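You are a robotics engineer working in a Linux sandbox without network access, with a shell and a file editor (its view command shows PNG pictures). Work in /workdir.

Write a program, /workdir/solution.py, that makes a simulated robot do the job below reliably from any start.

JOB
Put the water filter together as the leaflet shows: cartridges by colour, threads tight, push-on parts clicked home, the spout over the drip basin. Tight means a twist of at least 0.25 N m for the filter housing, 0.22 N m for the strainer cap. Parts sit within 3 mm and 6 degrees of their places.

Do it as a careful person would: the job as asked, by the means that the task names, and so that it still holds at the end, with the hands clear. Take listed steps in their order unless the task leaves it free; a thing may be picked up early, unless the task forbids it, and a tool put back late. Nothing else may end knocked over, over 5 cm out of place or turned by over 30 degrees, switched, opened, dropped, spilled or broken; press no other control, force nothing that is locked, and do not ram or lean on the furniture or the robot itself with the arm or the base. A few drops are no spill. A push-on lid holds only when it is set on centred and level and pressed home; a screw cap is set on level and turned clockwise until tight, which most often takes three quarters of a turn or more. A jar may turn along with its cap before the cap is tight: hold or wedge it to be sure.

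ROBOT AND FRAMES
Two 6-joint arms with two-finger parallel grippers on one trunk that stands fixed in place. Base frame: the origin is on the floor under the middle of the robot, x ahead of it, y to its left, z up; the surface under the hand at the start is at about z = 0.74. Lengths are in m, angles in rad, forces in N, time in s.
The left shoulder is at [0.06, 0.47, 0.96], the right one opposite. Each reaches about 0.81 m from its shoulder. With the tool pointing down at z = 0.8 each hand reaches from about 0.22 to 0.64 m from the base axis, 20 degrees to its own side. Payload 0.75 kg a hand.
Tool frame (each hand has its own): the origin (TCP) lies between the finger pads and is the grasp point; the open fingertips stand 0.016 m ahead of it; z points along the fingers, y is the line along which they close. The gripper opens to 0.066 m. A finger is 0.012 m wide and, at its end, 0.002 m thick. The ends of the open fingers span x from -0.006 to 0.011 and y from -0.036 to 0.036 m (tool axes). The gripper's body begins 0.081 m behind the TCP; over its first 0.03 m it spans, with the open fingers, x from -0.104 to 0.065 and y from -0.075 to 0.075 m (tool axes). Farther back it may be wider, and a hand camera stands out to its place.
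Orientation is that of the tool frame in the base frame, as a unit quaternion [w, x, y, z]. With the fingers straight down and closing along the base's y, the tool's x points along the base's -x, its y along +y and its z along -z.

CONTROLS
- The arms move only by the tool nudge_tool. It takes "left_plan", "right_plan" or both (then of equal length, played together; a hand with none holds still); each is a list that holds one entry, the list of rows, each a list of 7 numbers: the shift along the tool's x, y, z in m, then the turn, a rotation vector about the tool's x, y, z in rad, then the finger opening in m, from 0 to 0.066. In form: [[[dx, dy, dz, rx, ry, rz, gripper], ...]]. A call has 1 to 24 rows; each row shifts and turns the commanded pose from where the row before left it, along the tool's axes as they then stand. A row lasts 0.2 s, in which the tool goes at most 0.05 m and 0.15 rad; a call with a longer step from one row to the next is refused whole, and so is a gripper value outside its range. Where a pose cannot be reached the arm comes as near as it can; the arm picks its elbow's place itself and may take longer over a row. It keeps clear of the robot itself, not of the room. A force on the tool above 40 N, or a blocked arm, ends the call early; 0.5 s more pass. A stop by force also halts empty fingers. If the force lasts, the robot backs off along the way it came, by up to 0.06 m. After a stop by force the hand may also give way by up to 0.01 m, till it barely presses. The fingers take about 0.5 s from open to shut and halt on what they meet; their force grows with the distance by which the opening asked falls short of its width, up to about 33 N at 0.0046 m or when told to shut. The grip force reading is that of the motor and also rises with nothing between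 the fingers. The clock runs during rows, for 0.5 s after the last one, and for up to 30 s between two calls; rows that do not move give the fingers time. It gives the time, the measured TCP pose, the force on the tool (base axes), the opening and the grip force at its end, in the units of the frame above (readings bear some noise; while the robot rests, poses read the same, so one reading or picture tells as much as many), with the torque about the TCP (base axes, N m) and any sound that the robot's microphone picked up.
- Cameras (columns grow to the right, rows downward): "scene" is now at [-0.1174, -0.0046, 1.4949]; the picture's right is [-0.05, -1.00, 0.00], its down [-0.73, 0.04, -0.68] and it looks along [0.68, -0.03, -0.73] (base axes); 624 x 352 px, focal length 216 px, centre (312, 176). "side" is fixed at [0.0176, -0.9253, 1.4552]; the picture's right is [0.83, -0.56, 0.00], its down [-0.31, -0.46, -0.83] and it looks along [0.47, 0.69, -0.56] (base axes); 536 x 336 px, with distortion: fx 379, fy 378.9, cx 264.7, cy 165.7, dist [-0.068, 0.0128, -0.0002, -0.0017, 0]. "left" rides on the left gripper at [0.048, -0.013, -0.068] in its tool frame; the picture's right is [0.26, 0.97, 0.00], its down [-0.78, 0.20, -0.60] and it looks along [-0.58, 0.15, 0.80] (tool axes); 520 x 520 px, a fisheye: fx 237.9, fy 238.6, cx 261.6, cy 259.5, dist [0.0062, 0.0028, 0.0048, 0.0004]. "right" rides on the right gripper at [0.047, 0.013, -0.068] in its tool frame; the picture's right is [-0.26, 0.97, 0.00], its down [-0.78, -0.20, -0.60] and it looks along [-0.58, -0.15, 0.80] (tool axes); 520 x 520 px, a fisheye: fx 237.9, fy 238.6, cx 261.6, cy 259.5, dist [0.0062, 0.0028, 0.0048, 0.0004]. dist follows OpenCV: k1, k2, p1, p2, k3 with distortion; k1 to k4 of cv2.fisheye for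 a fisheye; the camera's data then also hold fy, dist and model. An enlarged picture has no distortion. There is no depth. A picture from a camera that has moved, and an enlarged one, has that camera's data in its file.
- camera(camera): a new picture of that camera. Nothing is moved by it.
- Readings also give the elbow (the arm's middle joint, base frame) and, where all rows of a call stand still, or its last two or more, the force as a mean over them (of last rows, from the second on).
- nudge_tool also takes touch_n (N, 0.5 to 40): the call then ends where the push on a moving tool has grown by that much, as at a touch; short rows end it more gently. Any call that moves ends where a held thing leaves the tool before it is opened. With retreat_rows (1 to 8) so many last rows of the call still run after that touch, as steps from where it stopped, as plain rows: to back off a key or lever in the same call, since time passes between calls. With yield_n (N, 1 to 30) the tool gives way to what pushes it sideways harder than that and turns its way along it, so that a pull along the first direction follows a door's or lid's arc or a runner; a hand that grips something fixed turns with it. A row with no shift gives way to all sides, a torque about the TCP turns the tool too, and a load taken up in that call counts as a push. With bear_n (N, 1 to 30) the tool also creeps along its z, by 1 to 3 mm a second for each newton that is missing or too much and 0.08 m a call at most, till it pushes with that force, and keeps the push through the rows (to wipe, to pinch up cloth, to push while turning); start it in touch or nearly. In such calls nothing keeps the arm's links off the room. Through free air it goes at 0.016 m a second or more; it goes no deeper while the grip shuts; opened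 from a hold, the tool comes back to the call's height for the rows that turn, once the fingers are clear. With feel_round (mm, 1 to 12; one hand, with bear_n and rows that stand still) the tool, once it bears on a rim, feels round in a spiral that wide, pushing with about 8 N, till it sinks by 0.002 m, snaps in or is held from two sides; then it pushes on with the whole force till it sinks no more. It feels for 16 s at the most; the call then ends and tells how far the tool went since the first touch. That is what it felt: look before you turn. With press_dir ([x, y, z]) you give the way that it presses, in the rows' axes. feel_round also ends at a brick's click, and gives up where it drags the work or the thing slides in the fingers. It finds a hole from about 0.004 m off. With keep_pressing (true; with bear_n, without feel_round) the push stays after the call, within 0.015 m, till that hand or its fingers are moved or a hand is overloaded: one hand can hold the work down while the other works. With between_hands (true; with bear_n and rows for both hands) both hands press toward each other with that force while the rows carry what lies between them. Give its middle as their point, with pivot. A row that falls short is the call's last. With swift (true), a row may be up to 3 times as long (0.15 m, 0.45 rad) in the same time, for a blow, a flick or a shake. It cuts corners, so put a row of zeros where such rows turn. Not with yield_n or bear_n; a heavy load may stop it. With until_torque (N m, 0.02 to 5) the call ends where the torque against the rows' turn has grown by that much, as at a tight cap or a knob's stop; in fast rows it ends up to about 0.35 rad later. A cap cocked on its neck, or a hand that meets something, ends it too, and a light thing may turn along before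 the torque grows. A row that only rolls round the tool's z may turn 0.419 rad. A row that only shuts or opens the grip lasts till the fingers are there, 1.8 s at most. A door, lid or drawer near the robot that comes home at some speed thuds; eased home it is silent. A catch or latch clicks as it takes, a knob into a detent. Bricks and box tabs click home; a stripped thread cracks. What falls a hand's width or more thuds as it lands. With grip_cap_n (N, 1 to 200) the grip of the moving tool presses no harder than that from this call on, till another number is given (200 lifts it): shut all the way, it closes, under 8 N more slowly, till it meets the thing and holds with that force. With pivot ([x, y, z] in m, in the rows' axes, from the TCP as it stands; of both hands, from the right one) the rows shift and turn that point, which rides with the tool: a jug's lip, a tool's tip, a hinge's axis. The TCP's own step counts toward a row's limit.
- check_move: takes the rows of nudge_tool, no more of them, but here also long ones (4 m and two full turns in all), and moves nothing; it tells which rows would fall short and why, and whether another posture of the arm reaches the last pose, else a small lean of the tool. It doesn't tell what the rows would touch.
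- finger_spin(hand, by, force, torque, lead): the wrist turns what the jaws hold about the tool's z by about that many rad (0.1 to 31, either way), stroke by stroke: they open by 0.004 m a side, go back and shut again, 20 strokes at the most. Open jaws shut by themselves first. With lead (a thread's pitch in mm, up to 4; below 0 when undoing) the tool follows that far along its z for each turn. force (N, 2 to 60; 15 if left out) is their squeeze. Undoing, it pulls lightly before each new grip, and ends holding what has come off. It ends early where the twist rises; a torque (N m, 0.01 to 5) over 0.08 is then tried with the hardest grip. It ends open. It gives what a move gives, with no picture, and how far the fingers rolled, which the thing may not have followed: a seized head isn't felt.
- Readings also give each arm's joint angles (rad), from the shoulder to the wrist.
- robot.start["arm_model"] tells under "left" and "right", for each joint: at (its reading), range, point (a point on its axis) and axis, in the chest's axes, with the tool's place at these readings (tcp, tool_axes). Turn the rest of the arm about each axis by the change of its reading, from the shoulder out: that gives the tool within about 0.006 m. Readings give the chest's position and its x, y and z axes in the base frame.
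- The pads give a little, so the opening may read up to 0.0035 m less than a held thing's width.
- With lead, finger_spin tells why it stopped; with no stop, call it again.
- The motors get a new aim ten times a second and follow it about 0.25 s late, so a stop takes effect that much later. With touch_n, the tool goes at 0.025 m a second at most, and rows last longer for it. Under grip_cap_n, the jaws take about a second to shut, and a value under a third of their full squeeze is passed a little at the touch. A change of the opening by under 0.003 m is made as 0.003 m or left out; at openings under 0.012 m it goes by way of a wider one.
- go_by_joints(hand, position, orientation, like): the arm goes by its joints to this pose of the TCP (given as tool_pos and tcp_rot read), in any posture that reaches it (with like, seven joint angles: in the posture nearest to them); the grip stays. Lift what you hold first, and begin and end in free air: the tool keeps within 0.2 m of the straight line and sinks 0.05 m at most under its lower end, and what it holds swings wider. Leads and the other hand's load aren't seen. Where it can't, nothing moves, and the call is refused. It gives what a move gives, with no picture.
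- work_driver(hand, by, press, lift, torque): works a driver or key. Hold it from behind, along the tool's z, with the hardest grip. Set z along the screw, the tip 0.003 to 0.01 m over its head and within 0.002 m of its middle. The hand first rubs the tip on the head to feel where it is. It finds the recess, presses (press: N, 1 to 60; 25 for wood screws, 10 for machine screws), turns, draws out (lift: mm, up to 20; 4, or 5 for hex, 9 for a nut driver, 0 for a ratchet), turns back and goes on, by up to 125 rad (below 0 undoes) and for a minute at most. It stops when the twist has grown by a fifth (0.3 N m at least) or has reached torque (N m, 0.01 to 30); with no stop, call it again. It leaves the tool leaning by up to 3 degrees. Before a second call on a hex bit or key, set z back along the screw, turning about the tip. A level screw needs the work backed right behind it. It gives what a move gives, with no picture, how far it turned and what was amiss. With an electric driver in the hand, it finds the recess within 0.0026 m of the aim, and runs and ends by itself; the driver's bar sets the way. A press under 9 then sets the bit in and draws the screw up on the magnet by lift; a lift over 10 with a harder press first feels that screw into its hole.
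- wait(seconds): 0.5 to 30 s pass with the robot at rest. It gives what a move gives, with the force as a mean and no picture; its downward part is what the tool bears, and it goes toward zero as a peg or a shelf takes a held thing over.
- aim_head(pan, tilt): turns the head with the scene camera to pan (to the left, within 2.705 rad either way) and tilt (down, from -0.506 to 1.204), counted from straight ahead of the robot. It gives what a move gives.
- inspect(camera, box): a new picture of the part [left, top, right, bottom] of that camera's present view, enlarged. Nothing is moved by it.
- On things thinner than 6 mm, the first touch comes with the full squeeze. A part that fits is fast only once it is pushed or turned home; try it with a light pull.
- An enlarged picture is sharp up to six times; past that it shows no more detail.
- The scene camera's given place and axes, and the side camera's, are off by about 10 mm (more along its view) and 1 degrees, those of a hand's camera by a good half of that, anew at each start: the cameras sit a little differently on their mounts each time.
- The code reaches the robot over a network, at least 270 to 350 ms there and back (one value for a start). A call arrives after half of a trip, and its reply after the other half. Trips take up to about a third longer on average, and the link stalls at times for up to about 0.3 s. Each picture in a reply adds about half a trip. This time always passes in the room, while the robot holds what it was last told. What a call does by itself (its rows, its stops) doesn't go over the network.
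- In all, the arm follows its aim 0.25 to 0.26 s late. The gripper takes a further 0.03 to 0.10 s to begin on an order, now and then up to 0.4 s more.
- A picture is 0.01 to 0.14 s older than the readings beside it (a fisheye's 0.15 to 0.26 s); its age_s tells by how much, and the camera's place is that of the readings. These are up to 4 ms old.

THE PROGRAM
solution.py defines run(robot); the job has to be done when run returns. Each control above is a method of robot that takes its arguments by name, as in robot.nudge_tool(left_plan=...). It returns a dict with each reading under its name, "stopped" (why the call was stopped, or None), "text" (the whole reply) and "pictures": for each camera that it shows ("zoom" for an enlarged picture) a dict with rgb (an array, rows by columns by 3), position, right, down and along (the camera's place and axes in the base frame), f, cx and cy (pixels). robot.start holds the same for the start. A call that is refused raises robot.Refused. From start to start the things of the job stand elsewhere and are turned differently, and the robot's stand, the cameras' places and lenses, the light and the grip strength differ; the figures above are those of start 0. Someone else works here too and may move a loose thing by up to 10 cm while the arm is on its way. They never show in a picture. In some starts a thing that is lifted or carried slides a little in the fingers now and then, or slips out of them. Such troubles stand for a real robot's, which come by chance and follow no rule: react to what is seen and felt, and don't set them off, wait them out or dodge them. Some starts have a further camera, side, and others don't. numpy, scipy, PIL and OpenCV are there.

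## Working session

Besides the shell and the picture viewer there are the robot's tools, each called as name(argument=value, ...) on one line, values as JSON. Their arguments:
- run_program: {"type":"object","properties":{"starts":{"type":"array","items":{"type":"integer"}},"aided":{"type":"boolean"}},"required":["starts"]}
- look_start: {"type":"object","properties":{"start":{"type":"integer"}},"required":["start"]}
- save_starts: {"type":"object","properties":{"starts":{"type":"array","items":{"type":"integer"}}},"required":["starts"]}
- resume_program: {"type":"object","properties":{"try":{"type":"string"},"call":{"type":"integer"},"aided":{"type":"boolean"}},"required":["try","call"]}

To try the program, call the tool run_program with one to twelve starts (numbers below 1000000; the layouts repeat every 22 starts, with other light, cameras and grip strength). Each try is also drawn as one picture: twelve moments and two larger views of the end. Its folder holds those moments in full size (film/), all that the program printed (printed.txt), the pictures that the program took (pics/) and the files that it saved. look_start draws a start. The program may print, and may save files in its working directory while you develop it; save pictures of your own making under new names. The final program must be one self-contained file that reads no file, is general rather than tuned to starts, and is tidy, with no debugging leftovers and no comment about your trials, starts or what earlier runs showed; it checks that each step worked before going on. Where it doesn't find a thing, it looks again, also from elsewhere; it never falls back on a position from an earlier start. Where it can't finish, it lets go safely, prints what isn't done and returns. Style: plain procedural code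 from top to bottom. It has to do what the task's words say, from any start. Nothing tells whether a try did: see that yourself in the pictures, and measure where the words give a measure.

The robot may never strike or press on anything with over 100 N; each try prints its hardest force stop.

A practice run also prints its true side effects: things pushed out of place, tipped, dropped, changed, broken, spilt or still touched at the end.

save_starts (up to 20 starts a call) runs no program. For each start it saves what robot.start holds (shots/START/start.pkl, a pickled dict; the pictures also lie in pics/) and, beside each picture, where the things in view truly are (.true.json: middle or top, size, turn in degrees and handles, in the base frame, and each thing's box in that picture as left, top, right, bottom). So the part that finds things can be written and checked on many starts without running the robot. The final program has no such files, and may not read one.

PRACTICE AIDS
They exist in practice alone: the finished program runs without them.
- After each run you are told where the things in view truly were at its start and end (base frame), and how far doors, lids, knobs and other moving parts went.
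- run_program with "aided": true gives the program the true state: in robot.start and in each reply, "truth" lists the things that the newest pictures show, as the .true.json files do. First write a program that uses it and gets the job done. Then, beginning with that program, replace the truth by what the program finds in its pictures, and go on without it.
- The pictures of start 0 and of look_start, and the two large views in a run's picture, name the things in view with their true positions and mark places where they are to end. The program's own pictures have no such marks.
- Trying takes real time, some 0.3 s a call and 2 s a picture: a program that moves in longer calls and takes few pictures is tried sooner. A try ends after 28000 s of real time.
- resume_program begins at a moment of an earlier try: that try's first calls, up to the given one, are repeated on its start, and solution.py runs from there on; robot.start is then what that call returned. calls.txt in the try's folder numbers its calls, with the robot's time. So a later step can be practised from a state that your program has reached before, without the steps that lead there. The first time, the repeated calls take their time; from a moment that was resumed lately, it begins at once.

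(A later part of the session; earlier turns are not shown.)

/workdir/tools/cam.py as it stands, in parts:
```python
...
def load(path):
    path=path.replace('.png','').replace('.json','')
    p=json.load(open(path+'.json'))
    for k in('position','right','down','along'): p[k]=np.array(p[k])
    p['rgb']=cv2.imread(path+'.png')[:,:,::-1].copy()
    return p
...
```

run_program(starts=[220,221,222,223,224,225,226,227,228,229])

```text
start 220: the program ran to its end; ended at 2161 s after 1034 calls; force stops 0; side effects: none; picture: runs/034_start220/film.png
truly, at the start (base frame, m): seal ring middle [0.36, -0.266, 0.759], turned -89.0 degrees; sediment cartridge middle [0.466, 0.286, 0.784], turned -164.0 degrees; seal ring middle [0.362, -0.344, 0.759], turned -89.0 degrees; carbon cartridge middle [0.547, 0.435, 0.784], turned -25.0 degrees; seal ring middle [0.363, -0.422, 0.759], turned -89.0 degrees; membrane cartridge middle [0.427, 0.216, 0.784], turned 93.0 degrees; gauze strainer middle [0.359, -0.028, 0.756], turned 110.0 degrees; drip basin middle [0.522, -0.328, 0.75], turned 51.0 degrees; drip grid middle [0.55, -0.577, 0.75], turned -49.0 degrees; filter housing middle [0.668, 0.228, 0.769], turned 2.0 degrees; filter housing middle [0.801, 0.436, 0.769], turned 69.0 degrees; filter housing middle [0.375, 0.097, 0.769], turned -141.0 degrees; strainer cap middle [0.384, 0.298, 0.754], turned 160.0 degrees; inlet elbow middle [0.557, 0.224, 0.75], turned -24.0 degrees; tap knob middle [0.69, -0.135, 0.751], turned 136.0 degrees; swan-neck spout middle [0.672, -0.402, 0.835], turned -2.0 degrees
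truly, at the end (base frame, m): seal ring middle [0.563, -0.018, 0.776], turned -18.0 degrees; sediment cartridge middle [0.563, 0.068, 0.833], turned -144.0 degrees; seal ring middle [0.562, -0.101, 0.776], turned -13.0 degrees; carbon cartridge middle [0.562, -0.017, 0.833], turned 56.0 degrees; seal ring middle [0.562, 0.068, 0.776], turned -11.0 degrees; membrane cartridge middle [0.561, -0.102, 0.833], turned 2.0 degrees; gauze strainer middle [0.476, 0.008, 0.79], turned 120.0 degrees; drip basin middle [0.491, -0.197, 0.784], turned -1.0 degrees; drip grid middle [0.492, -0.197, 0.795], turned -91.0 degrees; filter housing middle [0.563, 0.068, 0.843], turned 165.0 degrees; filter housing middle [0.561, -0.102, 0.843], turned 171.0 degrees; filter housing middle [0.562, -0.017, 0.843], turned 169.0 degrees; strainer cap middle [0.476, 0.009, 0.797], turned -174.0 degrees; inlet elbow middle [0.477, 0.094, 0.792], turned -90.0 degrees; tap knob middle [0.475, -0.101, 0.785], turned 175.0 degrees; swan-neck spout middle [0.539, -0.197, 0.855], turned -91.0 degrees

start 221: the program ran to its end; ended at 2042 s after 949 calls; force stops 0; side effects: none; picture: runs/034_start221/film.png
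truly, at the start (base frame, m): seal ring middle [0.459, -0.308, 0.759], turned -89.0 degrees; sediment cartridge middle [0.624, 0.27, 0.784], turned 176.0 degrees; seal ring middle [0.46, -0.386, 0.759], turned -89.0 degrees; carbon cartridge middle [0.519, 0.363, 0.784], turned 113.0 degrees; seal ring middle [0.461, -0.464, 0.759], turned -89.0 degrees; membrane cartridge middle [0.549, 0.167, 0.784], turned -169.0 degrees; gauze strainer middle [0.558, 0.26, 0.756], turned 71.0 degrees; drip basin middle [0.588, -0.352, 0.75], turned -87.0 degrees; drip grid middle [0.267, -0.248, 0.75], turned 167.0 degrees; filter housing middle [0.282, 0.119, 0.769], turned 99.0 degrees; filter housing middle [0.714, 0.446, 0.769], turned -141.0 degrees; filter housing middle [0.271, 0.303, 0.769], turned -76.0 degrees; strainer cap middle [0.309, -0.012, 0.754], turned -65.0 degrees; inlet elbow middle [0.677, 0.178, 0.75], turned 99.0 degrees; tap knob middle [0.57, -0.464, 0.751], turned 28.0 degrees; swan-neck spout middle [0.705, -0.397, 0.835], turned -15.0 degrees
truly, at the end (base frame, m): seal ring middle [0.565, -0.019, 0.776], turned -18.0 degrees; sediment cartridge middle [0.566, 0.065, 0.833], turned 157.0 degrees; seal ring middle [0.564, -0.105, 0.776], turned -20.0 degrees; carbon cartridge middle [0.565, -0.02, 0.833], turned 144.0 degrees; seal ring middle [0.565, 0.065, 0.776], turned -61.0 degrees; membrane cartridge middle [0.563, -0.105, 0.833], turned 170.0 degrees; drip basin middle [0.492, -0.199, 0.784], turned -91.0 degrees; drip grid middle [0.493, -0.199, 0.795], turned 179.0 degrees; filter housing middle [0.563, -0.105, 0.843], turned -165.0 degrees; filter housing middle [0.564, -0.02, 0.843], turned 123.0 degrees; filter housing middle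 [0.566, 0.065, 0.843], turned 124.0 degrees; strainer cap middle [0.479, 0.007, 0.797], turned -34.0 degrees; inlet elbow middle [0.48, 0.092, 0.792], turned -90.0 degrees; tap knob middle [0.477, -0.103, 0.785], turned 77.0 degrees; swan-neck spout middle [0.539, -0.2, 0.855], turned -90.0 degrees; simmer ring middle [0.31, 0.83, 0.756], turned -90.0 degrees

start 222: the program ran to its end; ended at 2182 s after 1009 calls; force stops 0; side effects: none; picture: runs/034_start222/film.png
truly, at the start (base frame, m): seal ring middle [0.466, -0.36, 0.759], turned -83.0 degrees; sediment cartridge middle [0.461, 0.169, 0.784], turned -165.0 degrees; seal ring middle [0.475, -0.438, 0.759], turned -83.0 degrees; carbon cartridge middle [0.615, 0.352, 0.784], turned -97.0 degrees; seal ring middle [0.484, -0.515, 0.759], turned -83.0 degrees; membrane cartridge middle [0.625, 0.15, 0.784], turned -110.0 degrees; gauze strainer middle [0.471, 0.23, 0.756], turned -125.0 degrees; drip basin middle [0.601, -0.4, 0.75], turned -106.0 degrees; drip grid middle [0.48, -0.678, 0.75], turned 153.0 degrees; filter housing middle [0.751, 0.396, 0.769], turned 178.0 degrees; filter housing middle [0.299, 0.174, 0.769], turned -35.0 degrees; filter housing middle [0.727, 0.275, 0.769], turned -53.0 degrees; strainer cap middle [0.39, 0.044, 0.754], turned 128.0 degrees; tap knob middle [0.32, -0.372, 0.751], turned 108.0 degrees; swan-neck spout middle [0.698, -0.408, 0.835], turned -2.0 degrees; water filter base middle [0.525, -0.117, 0.774], turned -90.0 degrees
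truly, at the end (base frame, m): seal ring middle [0.563, -0.071, 0.776], turned -13.0 degrees; sediment cartridge middle [0.564, 0.014, 0.833], turned -126.0 degrees; seal ring middle [0.562, -0.156, 0.776], turned -61.0 degrees; carbon cartridge middle [0.563, -0.071, 0.833], turned 166.0 degrees; seal ring middle [0.564, 0.014, 0.776], turned -73.0 degrees; membrane cartridge middle [0.562, -0.157, 0.833], turned -148.0 degrees; drip basin middle [0.492, -0.251, 0.784], turned 179.0 degrees; drip grid middle [0.492, -0.251, 0.795], turned 179.0 degrees; filter housing middle [0.563, 0.014, 0.843], turned 161.0 degrees; filter housing middle [0.562, -0.071, 0.843], turned 139.0 degrees; filter housing middle [0.562, -0.156, 0.843], turned -104.0 degrees; strainer cap middle [0.477, -0.046, 0.797], turned 96.0 degrees; inlet elbow middle [0.477, 0.039, 0.792], turned -89.0 degrees; tap knob middle [0.476, -0.156, 0.785], turned 47.0 degrees; swan-neck spout middle [0.539, -0.251, 0.855], turned -91.0 degrees; simmer ring middle [0.31, 0.78, 0.756], turned -90.0 degrees

start 223: the program ran to its end; ended at 1958 s after 944 calls; force stops 0; side effects: none; picture: runs/034_start223/film.png
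truly, at the start (base frame, m): seal ring middle [0.411, -0.27, 0.759], turned -76.0 degrees; sediment cartridge middle [0.55, 0.274, 0.784], turned 157.0 degrees; seal ring middle [0.43, -0.346, 0.759], turned -76.0 degrees; carbon cartridge middle [0.625, 0.35, 0.784], turned -113.0 degrees; seal ring middle [0.448, -0.422, 0.759], turned -76.0 degrees; membrane cartridge middle [0.439, 0.263, 0.784], turned -28.0 degrees; gauze strainer middle [0.516, 0.335, 0.756], turned -102.0 degrees; drip basin middle [0.593, -0.346, 0.75], turned -97.0 degrees; drip grid middle [0.592, -0.249, 0.75], turned -71.0 degrees; filter housing middle [0.334, 0.231, 0.769], turned -104.0 degrees; filter housing middle [0.489, 0.454, 0.769], turned -82.0 degrees; filter housing middle [0.396, 0.402, 0.769], turned -107.0 degrees; strainer cap middle [0.389, -0.059, 0.754], turned 96.0 degrees; inlet elbow middle [0.685, 0.413, 0.75], turned -56.0 degrees; tap knob middle [0.734, -0.447, 0.751], turned 155.0 degrees; swan-neck spout middle [0.689, -0.336, 0.835], turned 9.0 degrees
truly, at the end (base frame, m): seal ring middle [0.562, 0.028, 0.776], turned 159.0 degrees; sediment cartridge middle [0.563, 0.114, 0.833], turned 145.0 degrees; seal ring middle [0.563, 0.113, 0.776], turned -7.0 degrees; carbon cartridge middle [0.562, 0.029, 0.833], turned -122.0 degrees; seal ring middle [0.562, -0.056, 0.776], turned -83.0 degrees; membrane cartridge middle [0.562, -0.056, 0.833], turned 32.0 degrees; drip basin middle [0.492, -0.15, 0.784], turned 180.0 degrees; drip grid middle [0.493, -0.15, 0.795], turned -90.0 degrees; filter housing middle [0.562, 0.029, 0.843], turned 150.0 degrees; filter housing middle [0.562, 0.114, 0.843], turned 114.0 degrees; filter housing middle [0.561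, -0.056, 0.843], turned 134.0 degrees; strainer cap middle [0.476, 0.054, 0.797], turned 106.0 degrees; inlet elbow middle [0.476, 0.139, 0.792], turned -88.0 degrees; tap knob middle [0.475, -0.056, 0.785], turned -146.0 degrees; swan-neck spout middle [0.539, -0.152, 0.855], turned -90.0 degrees; simmer ring middle [0.31, 0.88, 0.756], turned -90.0 degrees

start 224: the program ran to its end; ended at 2099 s after 972 calls; force stops 0; side effects: none; picture: runs/034_start224/film.png
truly, at the start (base frame, m): seal ring middle [0.439, -0.321, 0.759], turned -82.0 degrees; sediment cartridge middle [0.57, 0.278, 0.784], turned -72.0 degrees; seal ring middle [0.45, -0.398, 0.759], turned -82.0 degrees; carbon cartridge middle [0.52, 0.416, 0.784], turned -36.0 degrees; seal ring middle [0.46, -0.475, 0.759], turned -82.0 degrees; membrane cartridge middle [0.505, 0.322, 0.784], turned 68.0 degrees; gauze strainer middle [0.476, 0.48, 0.756], turned 62.0 degrees; drip basin middle [0.56, -0.3, 0.75], turned -73.0 degrees; drip grid middle [0.621, -0.47, 0.75], turned 43.0 degrees; filter housing middle [0.366, 0.008, 0.769], turned 18.0 degrees; filter housing middle [0.723, 0.356, 0.769], turned -72.0 degrees; filter housing middle [0.293, 0.096, 0.769], turned 157.0 degrees; strainer cap middle [0.323, 0.301, 0.754], turned 135.0 degrees; inlet elbow middle [0.583, 0.212, 0.75], turned 50.0 degrees; tap knob middle [0.308, -0.177, 0.751], turned -136.0 degrees; swan-neck spout middle [0.759, -0.325, 0.835], turned -24.0 degrees
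truly, at the end (base frame, m): seal ring middle [0.557, 0.117, 0.776], turned 1.0 degrees; sediment cartridge middle [0.557, 0.118, 0.833], turned -90.0 degrees; seal ring middle [0.558, 0.032, 0.776], turned 118.0 degrees; carbon cartridge middle [0.558, 0.033, 0.833], turned -105.0 degrees; seal ring middle [0.56, -0.052, 0.776], turned -87.0 degrees; membrane cartridge middle [0.56, -0.052, 0.833], turned -41.0 degrees; gauze strainer middle [0.471, 0.056, 0.79], turned -17.0 degrees; drip basin middle [0.492, -0.149, 0.784], turned -89.0 degrees; drip grid middle [0.492, -0.149, 0.795], turned 1.0 degrees; filter housing middle [0.558, 0.033, 0.843], turned 134.0 degrees; filter housing middle [0.559, -0.052, 0.843], turned -53.0 degrees; filter housing middle [0.556, 0.118, 0.843], turned -160.0 degrees; strainer cap middle [0.471, 0.056, 0.797], turned 55.0 degrees; inlet elbow middle [0.47, 0.141, 0.792], turned -87.0 degrees; tap knob middle [0.473, -0.054, 0.785], turned -77.0 degrees; swan-neck spout middle [0.54, -0.149, 0.855], turned -88.0 degrees

start 225: the program ran to its end; ended at 2186 s after 1053 calls; force stops 0; side effects: none; picture: runs/034_start225/film.png
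truly, at the start (base frame, m): seal ring middle [0.484, -0.216, 0.759], turned -91.0 degrees; sediment cartridge middle [0.527, 0.419, 0.784], turned -171.0 degrees; seal ring middle [0.483, -0.294, 0.759], turned -91.0 degrees; carbon cartridge middle [0.443, 0.507, 0.784], turned -8.0 degrees; seal ring middle [0.482, -0.372, 0.759], turned -91.0 degrees; membrane cartridge middle [0.448, 0.289, 0.784], turned 113.0 degrees; gauze strainer middle [0.304, 0.447, 0.756], turned 135.0 degrees; drip basin middle [0.582, -0.228, 0.75], turned -68.0 degrees; drip grid middle [0.711, -0.419, 0.75], turned 13.0 degrees; filter housing middle [0.762, 0.335, 0.769], turned -169.0 degrees; filter housing middle [0.34, 0.313, 0.769], turned -85.0 degrees; filter housing middle [0.628, 0.387, 0.769], turned -117.0 degrees; strainer cap middle [0.353, 0.105, 0.754], turned 105.0 degrees; inlet elbow middle [0.75, 0.524, 0.75], turned 130.0 degrees; tap knob middle [0.372, -0.177, 0.751], turned -134.0 degrees; swan-neck spout middle [0.676, -0.296, 0.835], turned 0.0 degrees
truly, at the end (base frame, m): seal ring middle [0.565, -0.006, 0.776], turned -31.0 degrees; sediment cartridge middle [0.566, 0.164, 0.833], turned 169.0 degrees; seal ring middle [0.565, 0.078, 0.776], turned -70.0 degrees; carbon cartridge middle [0.565, 0.079, 0.833], turned -7.0 degrees; seal ring middle [0.565, 0.164, 0.776], turned -21.0 degrees; membrane cartridge middle [0.564, -0.006, 0.833], turned -1.0 degrees; gauze strainer middle [0.478, 0.105, 0.79], turned -16.0 degrees; drip basin middle [0.494, -0.101, 0.784], turned -91.0 degrees; drip grid middle [0.495, -0.1, 0.795], turned -1.0 degrees; filter housing middle [0.565, 0.079, 0.843], turned 123.0 degrees; filter housing middle [0.564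, -0.006, 0.843], turned 153.0 degrees; filter housing middle [0.565, 0.164, 0.843], turned 59.0 degrees; strainer cap middle [0.479, 0.105, 0.797], turned 87.0 degrees; inlet elbow middle [0.479, 0.19, 0.792], turned -89.0 degrees; tap knob middle [0.478, -0.005, 0.785], turned -85.0 degrees; swan-neck spout middle [0.541, -0.101, 0.855], turned -91.0 degrees

start 226: the program ran to its end; ended at 2012 s after 952 calls; force stops 0; side effects: none; picture: runs/034_start226/film.png
truly, at the start (base frame, m): seal ring middle [0.473, -0.275, 0.759], turned -91.0 degrees; sediment cartridge middle [0.549, 0.289, 0.784], turned 108.0 degrees; seal ring middle [0.471, -0.353, 0.759], turned -91.0 degrees; carbon cartridge middle [0.532, 0.364, 0.784], turned -103.0 degrees; seal ring middle [0.47, -0.431, 0.759], turned -91.0 degrees; membrane cartridge middle [0.629, 0.214, 0.784], turned 50.0 degrees; gauze strainer middle [0.606, 0.365, 0.756], turned 164.0 degrees; drip basin middle [0.57, -0.332, 0.75], turned 144.0 degrees; drip grid middle [0.294, -0.163, 0.75], turned -165.0 degrees; filter housing middle [0.42, 0.311, 0.769], turned -92.0 degrees; filter housing middle [0.785, 0.453, 0.769], turned 114.0 degrees; filter housing middle [0.528, 0.509, 0.769], turned -114.0 degrees; strainer cap middle [0.39, 0.05, 0.754], turned 36.0 degrees; inlet elbow middle [0.646, 0.308, 0.75], turned -107.0 degrees; tap knob middle [0.305, -0.301, 0.751], turned 117.0 degrees; swan-neck spout middle [0.677, -0.288, 0.835], turned -2.0 degrees
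truly, at the end (base frame, m): seal ring middle [0.564, 0.031, 0.776], turned -20.0 degrees; sediment cartridge middle [0.564, 0.116, 0.833], turned 108.0 degrees; seal ring middle [0.562, -0.054, 0.776], turned -17.0 degrees; carbon cartridge middle [0.564, 0.031, 0.833], turned -93.0 degrees; seal ring middle [0.563, 0.116, 0.776], turned -41.0 degrees; membrane cartridge middle [0.563, -0.054, 0.833], turned -31.0 degrees; gauze strainer middle [0.477, 0.057, 0.79], turned 146.0 degrees; drip basin middle [0.493, -0.148, 0.784], turned 90.0 degrees; drip grid middle [0.494, -0.148, 0.795], turned 90.0 degrees; filter housing middle [0.563, 0.031, 0.843], turned 124.0 degrees; filter housing middle [0.563, -0.054, 0.843], turned -171.0 degrees; filter housing middle [0.563, 0.116, 0.843], turned 125.0 degrees; strainer cap middle [0.477, 0.056, 0.797], turned 56.0 degrees; inlet elbow middle [0.477, 0.141, 0.792], turned -90.0 degrees; tap knob middle [0.477, -0.054, 0.785], turned -153.0 degrees; swan-neck spout middle [0.541, -0.149, 0.855], turned -90.0 degrees

start 227: the program ran to its end; ended at 2072 s after 959 calls; force stops 0; side effects: none; picture: runs/034_start227/film.png
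truly, at the start (base frame, m): seal ring middle [0.386, -0.294, 0.759], turned -89.0 degrees; sediment cartridge middle [0.469, 0.223, 0.784], turned -74.0 degrees; seal ring middle [0.387, -0.372, 0.759], turned -89.0 degrees; carbon cartridge middle [0.699, 0.254, 0.784], turned -79.0 degrees; seal ring middle [0.388, -0.45, 0.759], turned -89.0 degrees; membrane cartridge middle [0.546, 0.261, 0.784], turned 44.0 degrees; gauze strainer middle [0.328, -0.025, 0.756], turned 50.0 degrees; drip basin middle [0.576, -0.295, 0.75], turned -107.0 degrees; drip grid middle [0.662, -0.544, 0.75], turned 174.0 degrees; filter housing middle [0.389, 0.465, 0.769], turned -169.0 degrees; filter housing middle [0.772, 0.29, 0.769], turned 95.0 degrees; filter housing middle [0.362, 0.27, 0.769], turned 90.0 degrees; strainer cap middle [0.445, 0.373, 0.754], turned -103.0 degrees; inlet elbow middle [0.663, 0.379, 0.75], turned 157.0 degrees; tap knob middle [0.519, -0.386, 0.751], turned 87.0 degrees; swan-neck spout middle [0.68, -0.324, 0.835], turned -12.0 degrees
truly, at the end (base frame, m): seal ring middle [0.562, 0.113, 0.776], turned -57.0 degrees; sediment cartridge middle [0.562, 0.114, 0.833], turned -83.0 degrees; seal ring middle [0.562, 0.029, 0.776], turned -8.0 degrees; carbon cartridge middle [0.562, 0.029, 0.833], turned -90.0 degrees; seal ring middle [0.562, -0.056, 0.776], turned -14.0 degrees; membrane cartridge middle [0.561, -0.056, 0.833], turned -38.0 degrees; gauze strainer middle [0.475, 0.054, 0.79], turned 70.0 degrees; drip basin middle [0.491, -0.15, 0.784], turned 180.0 degrees; drip grid middle [0.492, -0.15, 0.795], turned 180.0 degrees; filter housing middle [0.562, 0.114, 0.843], turned -147.0 degrees; filter housing middle [0.561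, -0.056, 0.843], turned -1.0 degrees; filter housing middle [0.561, 0.029, 0.843], turned 154.0 degrees; strainer cap middle [0.475, 0.054, 0.797], turned 175.0 degrees; inlet elbow middle [0.476, 0.139, 0.792], turned -90.0 degrees; tap knob middle [0.475, -0.056, 0.785], turned 147.0 degrees; swan-neck spout middle [0.539, -0.151, 0.855], turned -90.0 degrees

start 228: the program ran to its end; ended at 1982 s after 941 calls; force stops 0; side effects: none; picture: runs/034_start228/film.png
truly, at the start (base frame, m): seal ring middle [0.438, -0.31, 0.759], turned -114.0 degrees; sediment cartridge middle [0.574, 0.299, 0.784], turned -91.0 degrees; seal ring middle [0.406, -0.381, 0.759], turned -114.0 degrees; carbon cartridge middle [0.463, 0.459, 0.784], turned 112.0 degrees; seal ring middle [0.374, -0.452, 0.759], turned -114.0 degrees; membrane cartridge middle [0.575, 0.241, 0.784], turned 107.0 degrees; gauze strainer middle [0.336, 0.219, 0.756], turned -169.0 degrees; drip basin middle [0.556, -0.279, 0.75], turned -82.0 degrees; drip grid middle [0.755, -0.499, 0.75], turned 84.0 degrees; filter housing middle [0.667, 0.164, 0.769], turned 89.0 degrees; filter housing middle [0.653, 0.478, 0.769], turned 127.0 degrees; filter housing middle [0.557, 0.404, 0.769], turned -61.0 degrees; strainer cap middle [0.505, 0.235, 0.754], turned 78.0 degrees; inlet elbow middle [0.394, 0.331, 0.75], turned -79.0 degrees; tap knob middle [0.292, -0.059, 0.751], turned -2.0 degrees; swan-neck spout middle [0.67, -0.359, 0.835], turned 4.0 degrees
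truly, at the end (base frame, m): seal ring middle [0.563, 0.113, 0.776], turned -43.0 degrees; sediment cartridge middle [0.563, 0.115, 0.833], turned -71.0 degrees; seal ring middle [0.563, -0.055, 0.776], turned -39.0 degrees; carbon cartridge middle [0.563, 0.03, 0.833], turned 30.0 degrees; seal ring middle [0.563, 0.029, 0.776], turned 170.0 degrees; membrane cartridge middle [0.563, -0.056, 0.833], turned 147.0 degrees; gauze strainer middle [0.476, 0.055, 0.79], turned 140.0 degrees; drip basin middle [0.493, -0.151, 0.784], turned -90.0 degrees; drip grid middle [0.494, -0.152, 0.795], turned 180.0 degrees; filter housing middle [0.562, 0.114, 0.843], turned -171.0 degrees; filter housing middle [0.562, 0.029, 0.843], turned 149.0 degrees; filter housing middle [0.562, -0.056, 0.843], turned -148.0 degrees; strainer cap middle [0.476, 0.054, 0.797], turned 52.0 degrees; inlet elbow middle [0.476, 0.139, 0.792], turned -88.0 degrees; tap knob middle [0.476, -0.056, 0.785], turned -22.0 degrees; swan-neck spout middle [0.541, -0.152, 0.855], turned -88.0 degrees

start 229: the program ran to its end; ended at 2209 s after 995 calls; force stops 0; side effects: none; picture: runs/034_start229/film.png
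truly, at the start (base frame, m): seal ring middle [0.36, -0.286, 0.759], turned -76.0 degrees; sediment cartridge middle [0.546, 0.216, 0.784], turned 145.0 degrees; seal ring middle [0.379, -0.362, 0.759], turned -76.0 degrees; carbon cartridge middle [0.545, 0.31, 0.784], turned 92.0 degrees; seal ring middle [0.397, -0.437, 0.759], turned -76.0 degrees; membrane cartridge middle [0.662, 0.115, 0.784], turned 101.0 degrees; gauze strainer middle [0.397, 0.172, 0.756], turned -114.0 degrees; drip basin middle [0.549, -0.318, 0.75], turned -114.0 degrees; drip grid middle [0.565, -0.457, 0.75], turned 171.0 degrees; filter housing middle [0.71, 0.332, 0.769], turned 72.0 degrees; filter housing middle [0.579, 0.546, 0.769], turned 89.0 degrees; filter housing middle [0.475, 0.419, 0.769], turned -1.0 degrees; strainer cap middle [0.395, -0.024, 0.754], turned -168.0 degrees; inlet elbow middle [0.487, 0.309, 0.75], turned -143.0 degrees; tap knob middle [0.351, -0.092, 0.751], turned 21.0 degrees; swan-neck spout middle [0.679, -0.368, 0.835], turned -10.0 degrees
truly, at the end (base frame, m): seal ring middle [0.562, -0.055, 0.776], turned -4.0 degrees; sediment cartridge middle [0.567, 0.114, 0.833], turned 136.0 degrees; seal ring middle [0.566, 0.029, 0.776], turned 171.0 degrees; carbon cartridge middle [0.565, 0.03, 0.833], turned 40.0 degrees; seal ring middle [0.567, 0.113, 0.776], turned 70.0 degrees; membrane cartridge middle [0.563, -0.055, 0.833], turned 180.0 degrees; gauze strainer middle [0.48, 0.056, 0.79], turned -125.0 degrees; drip basin middle [0.492, -0.15, 0.784], turned 179.0 degrees; drip grid middle [0.492, -0.149, 0.795], turned 89.0 degrees; filter housing middle [0.563, -0.056, 0.843], turned -54.0 degrees; filter housing middle [0.565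, 0.029, 0.843], turned 154.0 degrees; filter housing middle [0.567, 0.114, 0.843], turned -176.0 degrees; strainer cap middle [0.48, 0.056, 0.797], turned -163.0 degrees; inlet elbow middle [0.482, 0.141, 0.792], turned -91.0 degrees; tap knob middle [0.477, -0.054, 0.785], turned 9.0 degrees; swan-neck spout middle [0.539, -0.15, 0.855], turned -92.0 degrees
```

```bash
cd /workdir; for s in 220 221 222 223 224 225 226 227 228 229; do echo "== $s: $(cat runs/034_start$s/printed.txt | head -5)"; done; ls runs/034_start220; head -5 runs/034_start220/calls.txt; python3 -c "
from PIL import Image
print(Image.open('runs/034_start220/film.png').size)"; md5sum solution.py
```

```text
== 220: 
== 221: 
== 222: 
== 223: 
== 224: 
== 225: 
== 226: 
== 227: 
== 228: 
== 229: 
calls.txt
film
film.png
pics
printed.txt
solution.py
1 4.3 s nudge_tool
2 5.4 s go_by_joints
3 10.2 s nudge_tool
4 11.2 s go_by_joints
5 12.6 s aim_head
(1280, 1000)
376748ffa335ff5ca864fa70286819dc  solution.py
```

View /workdir/runs/034_start220/film.png

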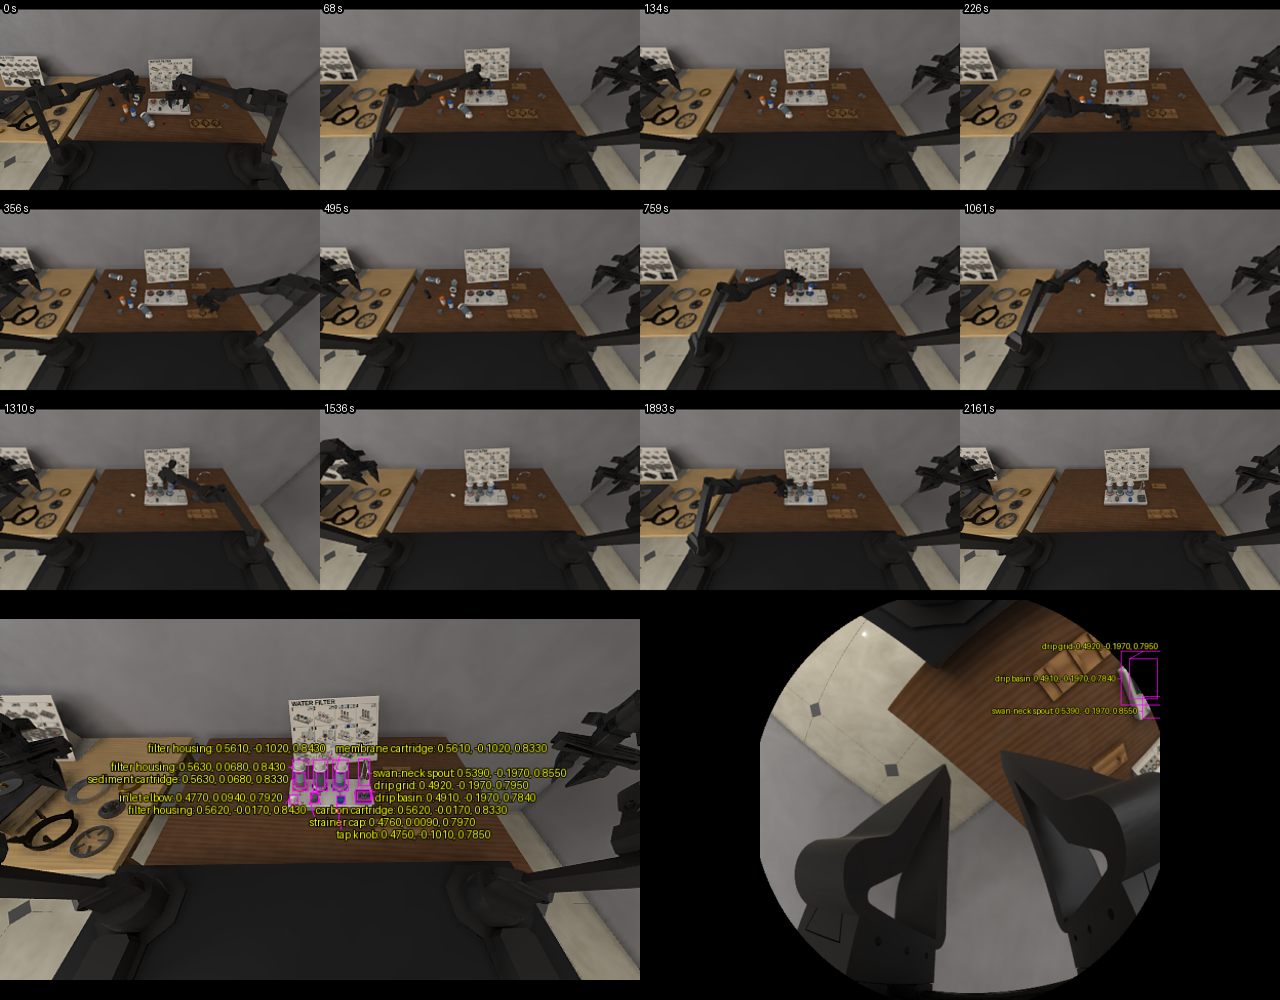

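```bash
cd /workdir && ls runs/034_start220/film | head -20; ls runs/034_start220/pics | tail -8; cut -d' ' -f4- runs/034_start22*/calls.txt | sort | uniq -c | sort -rn | head -12; grep -n "THREADS =" -A2 src/*.py; grep -n "CLICKED =" src/*.py; cat src/k_run.py
```

```text
00_0s.png
01_68s.png
02_134s.png
03_226s.png
04_356s.png
05_495s.png
06_759s.png
07_1061s.png
08_1310s.png
09_1536s.png
10_1893s.png
11_2161s.png
990_right.json
990_right.png
991_zoom.json
991_zoom.png
996_right.json
996_right.png
997_zoom.json
997_zoom.png
   6850 nudge_tool
   1630 camera
   1065 inspect
    253 go_by_joints
     10 aim_head
src/c_things.py:72:THREADS = dict(housing=(0.003, 0.009, 0.36), cap=(0.002, 0.006, 0.32))
src/c_things.py-73-
src/c_things.py-74-# Rings and housings pass over a peg or a cartridge on their way down, so they are brought in higher than the rest.
src/c_things.py:69:CLICKED = ("knob", "elbow", "spout")
# ---------------------------------------------------------------- the job


def set_task(part, step):
    """Notes where on the base a part is to go. The grid's place goes by the basin, which has play in its frame."""
    kind, place, height, yaw, sink = step
    part.update(seat=pose([*place, height], rot_z(yaw * DEG)), sink=sink, clicks=HEARD["clicks"])
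    if kind == "grid":
        basin = inv(ROOM["base"]) @ next(other["T"] for other in ROOM["parts"] if other["kind"] == "basin")
        play = np.clip(basin[:2, 3] - place, -0.0007, 0.0007)
        part["seat"] = pose([*(place + play), height], rot_z(np.clip(wrap(heading(basin[:3, 0]), np.pi / 2), -1.5 * DEG, 1.5 * DEG)))
    return part


def easiest_part(step):
    """Of the loose parts that will do for a step, the one that is the easiest to bring."""
    parts = [set_task(part, step) for part in loose_parts(step[0])]
    seen = [part for part in parts if part["T"] is not None]
    if len(seen) < 2:
        return (seen + parts)[0]
    plans = [plan_grip(part) for part in seen]
    return seen[np.argmin([np.inf if plan is None else plan[4] for plan in plans])]


def get_ready(robot):
    """Parks the arms, finds the base and the parts, and learns how the arms really stand."""
    meet_arms(robot)
    for hand, arm in ARMS.items():
        follow(robot, hand, joint_line(hand, arm["angles"], rest_angles(hand)), rest=0)
        settle_aim(robot, hand, rest_angles(hand))
    if not (find_base(robot) or find_base(robot)):
        return False
    ROOM["parts"] = [dict(kind=kind, T=None, last=None, on=False, level=True, missed=[])
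                     for kind in (*FIXTURES, *[step[0] for step in ORDER])]
    survey(robot)
    for hand in ARMS:
        learnt = learn_arm(robot, hand) or learn_arm(robot, hand)
        park(robot, hand)
        if not learnt:
            return False
    return True


def finish_up(robot):
    """Sets down what a hand still holds and takes both hands clear."""
    for hand, arm in ARMS.items():
        if arm["holds"] is not None:
            put_down(robot, hand)
        park(robot, hand)


def work_through(robot, steps):
    """Does the steps in their order and strikes each off once it is done. Stops at one that can't be done."""
    while steps:
        if steps[0] in (ORDER[3], ORDER[6]):
            clear_the_way(robot, steps)
        if not mount_part(robot, easiest_part(steps[0])):
            return
        steps.pop(0)


def undone_steps(robot):
    """The basin and the grid only lie in their places, so they are looked for once more. Returns the steps to do again."""
    parts = [part for part in ROOM["parts"] if part["kind"] in ("basin", "grid")]
    for part in parts:
        part["on"] = False
    survey(robot)
    for part in parts:
        part["on"] = np.linalg.norm((part["T"] - seat_of(part))[:3, 3]) < 0.008
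    return [step for step in ORDER if loose_parts(step[0])]


def run(robot):
    """Does the job, or as much of it as it can, and tells what is left."""
    steps = list(ORDER)
    if get_ready(robot):
        try:
            work_through(robot, steps)
            if not steps:
                steps = undone_steps(robot)
                work_through(robot, steps)
        except (robot.Refused, ValueError) as trouble:
            print("A move could not be made:", trouble)
        finish_up(robot)
    if steps:
        print("Not done:", ", ".join(step[0] for step in steps))
```

```bash
cd /workdir && cat > tools/ends.py <<'EOF'
import sys, glob, os
from PIL import Image, ImageDraw
run, starts = sys.argv[1], sys.argv[2:]
tiles = []
for s in starts:
    d = f"runs/{run}_start{s}"
    f = sorted(glob.glob(d + "/film/*.png"))[-1]
    im = Image.open(f).convert("RGB")
    w, h = im.size
    im = im.crop((int(w*0.30), int(h*0.18), int(w*0.75), int(h*0.68))).resize((520, 326), Image.LANCZOS)
    ImageDraw.Draw(im).text((4, 4), s, fill="yellow")
    tiles.append(im)
cols = 3
sheet = Image.new("RGB", (520*cols, 326*((len(tiles)+cols-1)//cols)))
for k, t in enumerate(tiles):
    sheet.paste(t, (520*(k % cols), 326*(k//cols)))
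sheet.save("view/a.png")
print(sheet.size, w, h)
EOF
python3 tools/ends.py 034 220 221 222 223 224 225 226 227 228 229; grep -h "torque grew" runs/033_start198/log.txt | tail -12 | cut -c1-220
```

```text
(1560, 1304) 640 400
```

View /workdir/view/a.png

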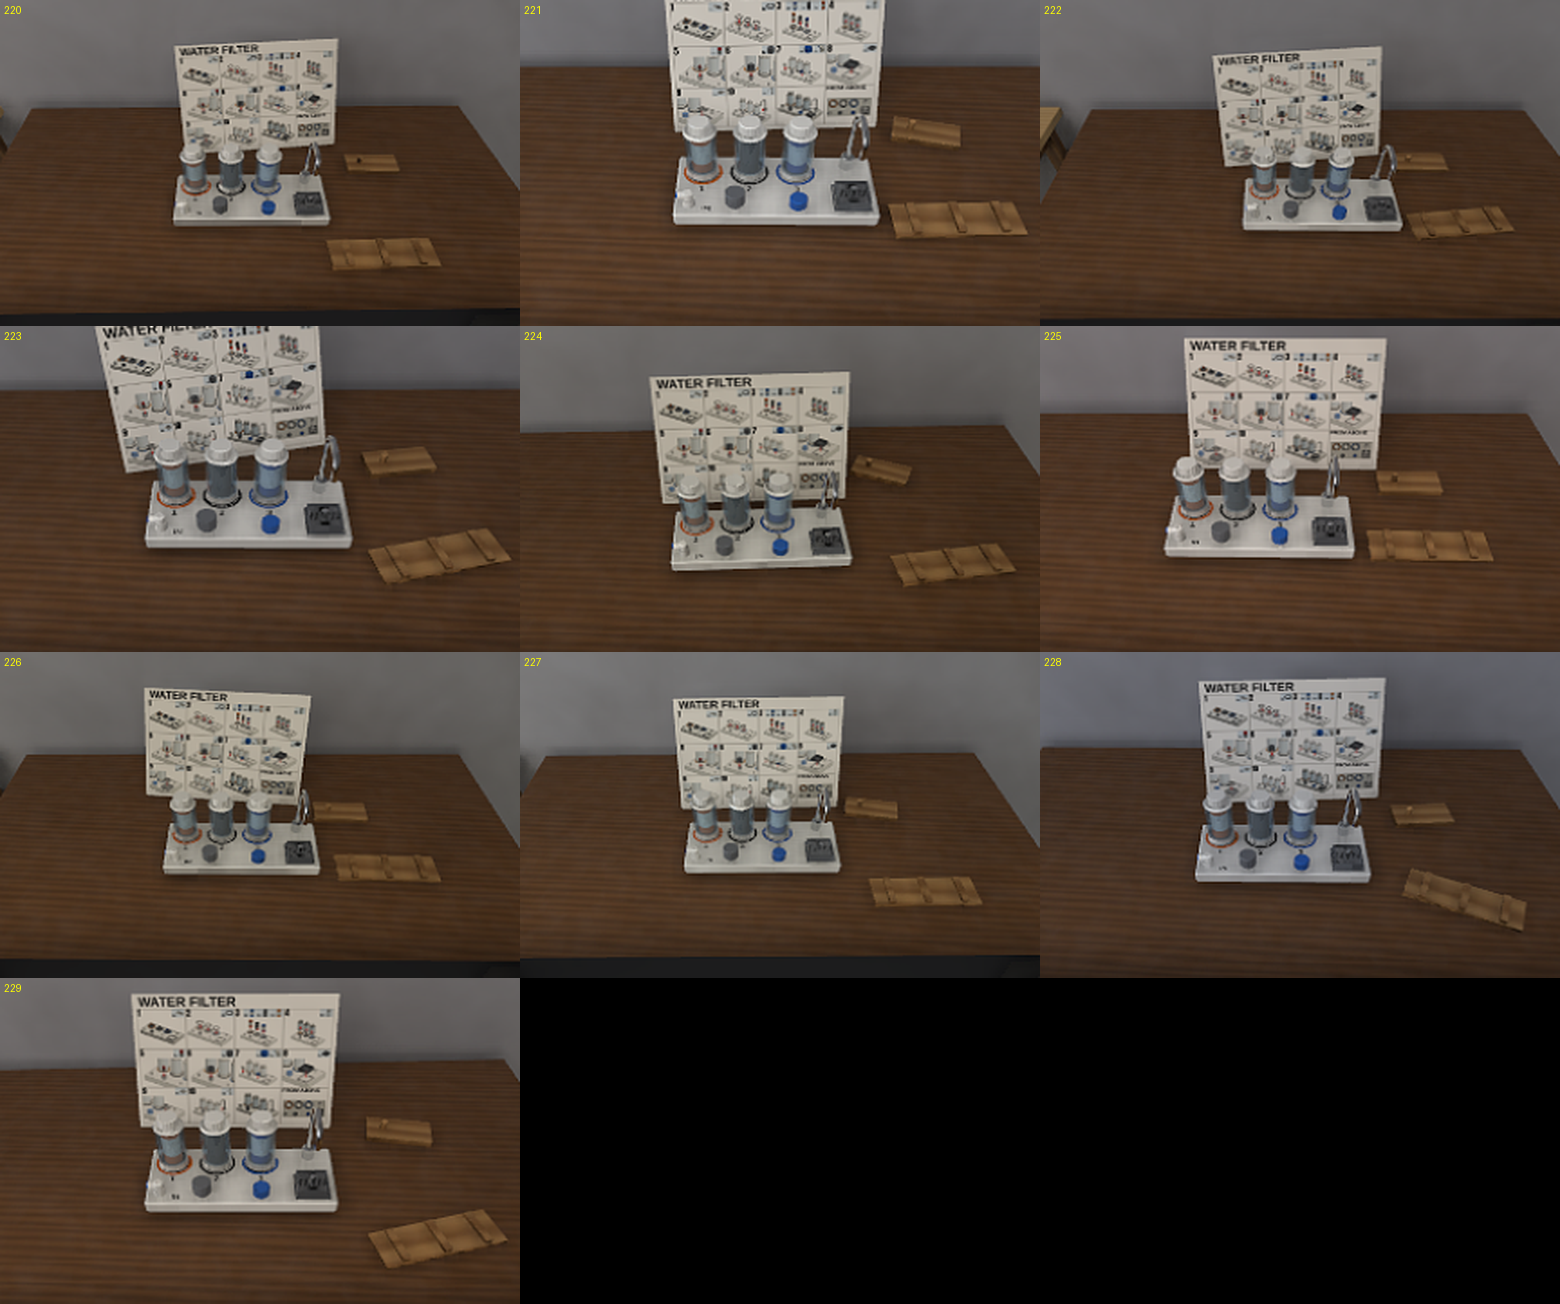

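```bash
cd /workdir && grep -n -i "torque\|stroke\|turn_on" runs/033_start198/log.txt | head -30 | cut -c1-200; python3 - <<'EOF'
import pickle
c = pickle.load(open('runs/033_start198/calls.pkl','rb'))
print(type(c), len(c))
print(c[100])
EOF
```

```text
<class 'list'> 1038
{'n': 101, 'name': 'nudge_tool', 'kw': {'left_plan': [[[0.001469634199606773, 0.020507656651601813, -0.007779384097793551, -0.014388345220568038, 0.006804281379976108, -0.030821412347481585, 0.066], [0.0035774569331128436, 0.028914166771560723, -0.016108283040018323, -0.018398238946303498, 0.014666066234201277, -0.042881101848598474, 0.066], [0.005727900757532045, 0.03542903346187898, -0.020074471443458863, -0.022120471557740197, 0.018360954483414675, -0.05396087183935159, 0.066], [0.006933285378691201, 0.03467813081774357, -0.019829981515807282, -0.021136498191847874, 0.018392418672784315, -0.05434421025285932, 0.066], [0.008113573062921486, 0.033885035797846685, -0.019508105810517762, -0.02014325631552193, 0.018421517598957507, -0.05471067631450739, 0.066], [0.009263773000447562, 0.03305168434489203, -0.01911087147879198, -0.019141132122768325, 0.018448141394183867, -0.05505997664300237, 0.066], [0.01037905931204075, 0.032180088754321046, -0.01864062659399701, -0.018130528065042808, 0.01847218597697351, -0.055391827090226095, 0.066], [0.011454790958333905, 0.03127233202681018, -0.018100027294252974, -0.01711186239928359, 0.018493553386129902, -0.05570595380781082, 0.066], [0.012486530637340398, 0.030330562216412893, -0.017492023807535895, -0.01608556865920988, 0.018512152098947864, -0.05600209429171006, 0.066], [0.013470062622859102, 0.02935698678722548, -0.016819845438856507, -0.015052095051134728, 0.01852789733259776, -0.05627999839863183, 0.066], [0.014401409502726059, 0.028353866989601517, -0.016086984598719822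, -0.014011903776033197, 0.018540711327726844, -0.0565394293282511, 0.066], [0.015276847781667602, 0.02732351226512758, -0.015297179951138662, -0.012965470280100207, 0.018550523613410863, -0.05678016456523241, 0.066], [0.01609292231880821, 0.026268274687832327, -0.014454398758161013, -0.01191328243652065, 0.018557271252598182, -0.057001996775247504, 0.066], [0.016846459574638928, 0.025190543447431213, -0.013562818496255069, -0.010855839661650957, 0.018560899067259287, -0.057204734649363334, 0.066], [0.017534579646453774, 0.024092739378864858, -0.01262680781802461, -0.009793651969278177, 0.01856135984252199, -0.05738820369143174, 0.066], [0.018154707074925502, 0.022977309540937407, -0.011650906930715577, -0.008727238967067435, 0.01855861450911702, -0.05755224694339432, 0.066], [0.018704580407599702, 0.021846721845551753, -0.010639807460950057, -0.007657128799731408, 0.018552632303527255, -0.05769672564374157, 0.066], [0.019182260507701665, 0.0207034597378839, -0.009598331873085675, -0.006583857043855158, 0.018543390905306347, -0.057821519814750665, 0.066], [0.019586137598769593, 0.019550016926802805, -0.008531412506713076, -0.005507965559671644, 0.018530876551089245, -0.05792652877451532, 0.066], [0.019914937037322944, 0.01838889216401335, -0.007444070297096372, -0.004430001305418738, 0.018515084124883886, -0.058011671570240106, 0.066], [0.020167723807116622, 0.017222584069694014, -0.006341393240890225, -0.0033505151201996745, 0.018496017224316205, -0.058076887329731, 0.066], [0.020343905729518386, 0.016053586001904097, -0.00522851466832619, -0.00227006048152384, 0.01847368820255982, -0.05812213552852525, 0.066], [0.016288543336896555, 0.01209700840266359, -0.00334575840524165, -0.001037779318268699, 0.014762203867812688, -0.0465163777719859, 0.066], [0.00809579628951873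, 0.005863196770360013, -0.0013737245296863154, -0.0002594551331889833, 0.007375455408527623, -0.023260734547862514, 0.066]]]}, 'reply': {'stopped': None, 'text': "clock: 275.2\nleft_tool_pos: [0.2702, 0.6202, 1.102]\nleft_tcp_rot: [0.001, -0.299, 0.954, -0.001]\nleft_ft_force: [5.6, 2.4, 3.6]\nleft_torque: [0.06, -0.05, 0.03]\nleft_finger_gap: 0.0659\nleft_grasp_force: 0.1\nleft_joint angles: [-0.621, -0.325, 0.0, 1.766, 0.002, 1.698, -0.016]\nleft_elbow: [0.028, 0.4471, 1.2631]\nright_tool_pos: [0.2696, -0.6192, 1.0956]\nright_tcp_rot: [-0.007, 0.299, 0.954, 0.001]\nright_ft_force: [-0.6, 0.7, 0.0]\nright_torque: [-0.01, -0.01, 0.01]\nright_finger_gap: 0.0659\nright_grasp_force: 0.0\nright_joint angles: [-0.618, -0.321, 0.0, 1.784, -0.002, 1.693, -0.01]\nright_elbow: [0.029, -0.448, 1.263]\nleft joints allow a turn about the tool's z of: [2.967, -2.967]\nchest position: [0.0001, 0.0001, 0.9601]\nchest axes: [[1.0, 0.0, 0.0], [0.0, 1.0, 0.0], [0.0, 0.0, 1.0]]\nhead pan, tilt: [0.0, 0.867]", 'clock': 275.2, 'left_tool_pos': [0.2702, 0.6202, 1.102], 'left_tcp_rot': [0.001, -0.299, 0.954, -0.001], 'left_ft_force': [5.6, 2.4, 3.6], 'left_torque': [0.06, -0.05, 0.03], 'left_finger_gap': 0.0659, 'left_grasp_force': 0.1, 'left_joint angles': [-0.621, -0.325, 0.0, 1.766, 0.002, 1.698, -0.016], 'left_elbow': [0.028, 0.4471, 1.2631], 'right_tool_pos': [0.2696, -0.6192, 1.0956], 'right_tcp_rot': [-0.007, 0.299, 0.954, 0.001], 'right_ft_force': [-0.6, 0.7, 0.0], 'right_torque': [-0.01, -0.01, 0.01], 'right_finger_gap': 0.0659, 'right_grasp_force': 0.0, 'right_joint angles': [-0.618, -0.321, 0.0, 1.784, -0.002, 1.693, -0.01], 'right_elbow': [0.029, -0.448, 1.263], "left joints allow a turn about the tool's z of": [2.967, -2.967], 'chest position': [0.0001, 0.0001, 0.9601], 'chest axes':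 [[1.0, 0.0, 0.0], [0.0, 1.0, 0.0], [0.0, 0.0, 1.0]], 'head pan, tilt': [0.0, 0.867], 'truth': [{'name': 'seal ring', 'centre': [0.36, -0.266, 0.759], 'size': [0.058, 0.058, 0.004], 'yaw': -89.0, 'tilt': 0, 'foot_top_z': [0.757, 0.761]}, {'name': 'sediment cartridge', 'centre': [0.466, 0.286, 0.784], 'size': [0.036, 0.036, 0.088], 'yaw': -164.0, 'tilt': 0, 'foot_top_z': [0.74, 0.828]}, {'name': 'seal ring', 'centre': [0.362, -0.344, 0.759], 'size': [0.058, 0.058, 0.004], 'yaw': -89.0, 'tilt': 0, 'foot_top_z': [0.757, 0.761]}, {'name': 'carbon cartridge', 'centre': [0.547, 0.435, 0.784], 'size': [0.036, 0.036, 0.088], 'yaw': -25.0, 'tilt': 0, 'foot_top_z': [0.74, 0.828]}, {'name': 'seal ring', 'centre': [0.559, 0.064, 0.776], 'size': [0.058, 0.058, 0.004], 'yaw': -29.0, 'tilt': 0, 'foot_top_z': [0.774, 0.778]}, {'name': 'membrane cartridge', 'centre': [0.427, 0.216, 0.784], 'size': [0.036, 0.036, 0.088], 'yaw': 93.0, 'tilt': 0, 'foot_top_z': [0.74, 0.828]}, {'name': 'gauze strainer', 'centre': [0.359, -0.028, 0.756], 'size': [0.016, 0.016, 0.033], 'yaw': 110.0, 'tilt': 0, 'foot_top_z': [0.74, 0.773]}, {'name': 'drip basin', 'centre': [0.522, -0.328, 0.75], 'size': [0.058, 0.058, 0.02], 'yaw': 51.0, 'tilt': 0, 'foot_top_z': [0.74, 0.76]}, {'name': 'drip grid', 'centre': [0.55, -0.577, 0.75], 'size': [0.05, 0.05, 0.021], 'yaw': -49.0, 'tilt': 0, 'foot_top_z': [0.74, 0.761]}, {'name': 'filter housing', 'centre': [0.668, 0.228, 0.769], 'size': [0.058, 0.058, 0.13], 'yaw': 2.0, 'tilt': 90, 'foot_top_z': [0.739, 0.798]}, {'name': 'filter housing', 'centre': [0.801, 0.436, 0.769], 'size': [0.058, 0.058, 0.13], 'yaw': 69.0, 'tilt': 90, 'foot_top_z': [0.739, 0.798]}, {'name': 'filter housing', 'centre': [0.375, 0.097, 0.769], 'size': [0.058, 0.058, 0.13], 'yaw': -141.0, 'tilt': 90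, 'foot_top_z': [0.739, 0.798]}, {'name': 'strainer cap', 'centre': [0.384, 0.298, 0.754], 'size': [0.035, 0.035, 0.028], 'yaw': 160.0, 'tilt': 0, 'foot_top_z': [0.74, 0.768]}, {'name': 'inlet elbow', 'centre': [0.557, 0.224, 0.75], 'size': [0.032, 0.022, 0.036], 'yaw': -24.0, 'tilt': 96, 'foot_top_z': [0.736, 0.765]}, {'name': 'tap knob', 'centre': [0.69, -0.135, 0.751], 'size': [0.032, 0.032, 0.022], 'yaw': 136.0, 'tilt': 0, 'foot_top_z': [0.74, 0.762]}, {'name': 'swan-neck spout', 'centre': [0.672, -0.402, 0.835], 'size': [0.025, 0.104, 0.162], 'yaw': -2.0, 'tilt': 3, 'foot_top_z': [0.752, 0.919]}]}, 'aim': {'left': array([-0.69048492,  0.81354835,  0.99512895,  0.0026301 ,  0.90710488,
        0.01105756]), 'right': array([-0.62024949, -0.32611232,  1.77482591,  0.        ,  1.69287907,
       -0.00938425])}, 'way': {'left': array([ 1., -1.,  1., -1.,  1., -1.]), 'right': array([0., 0., 0., 0., 0., 0.])}}
```

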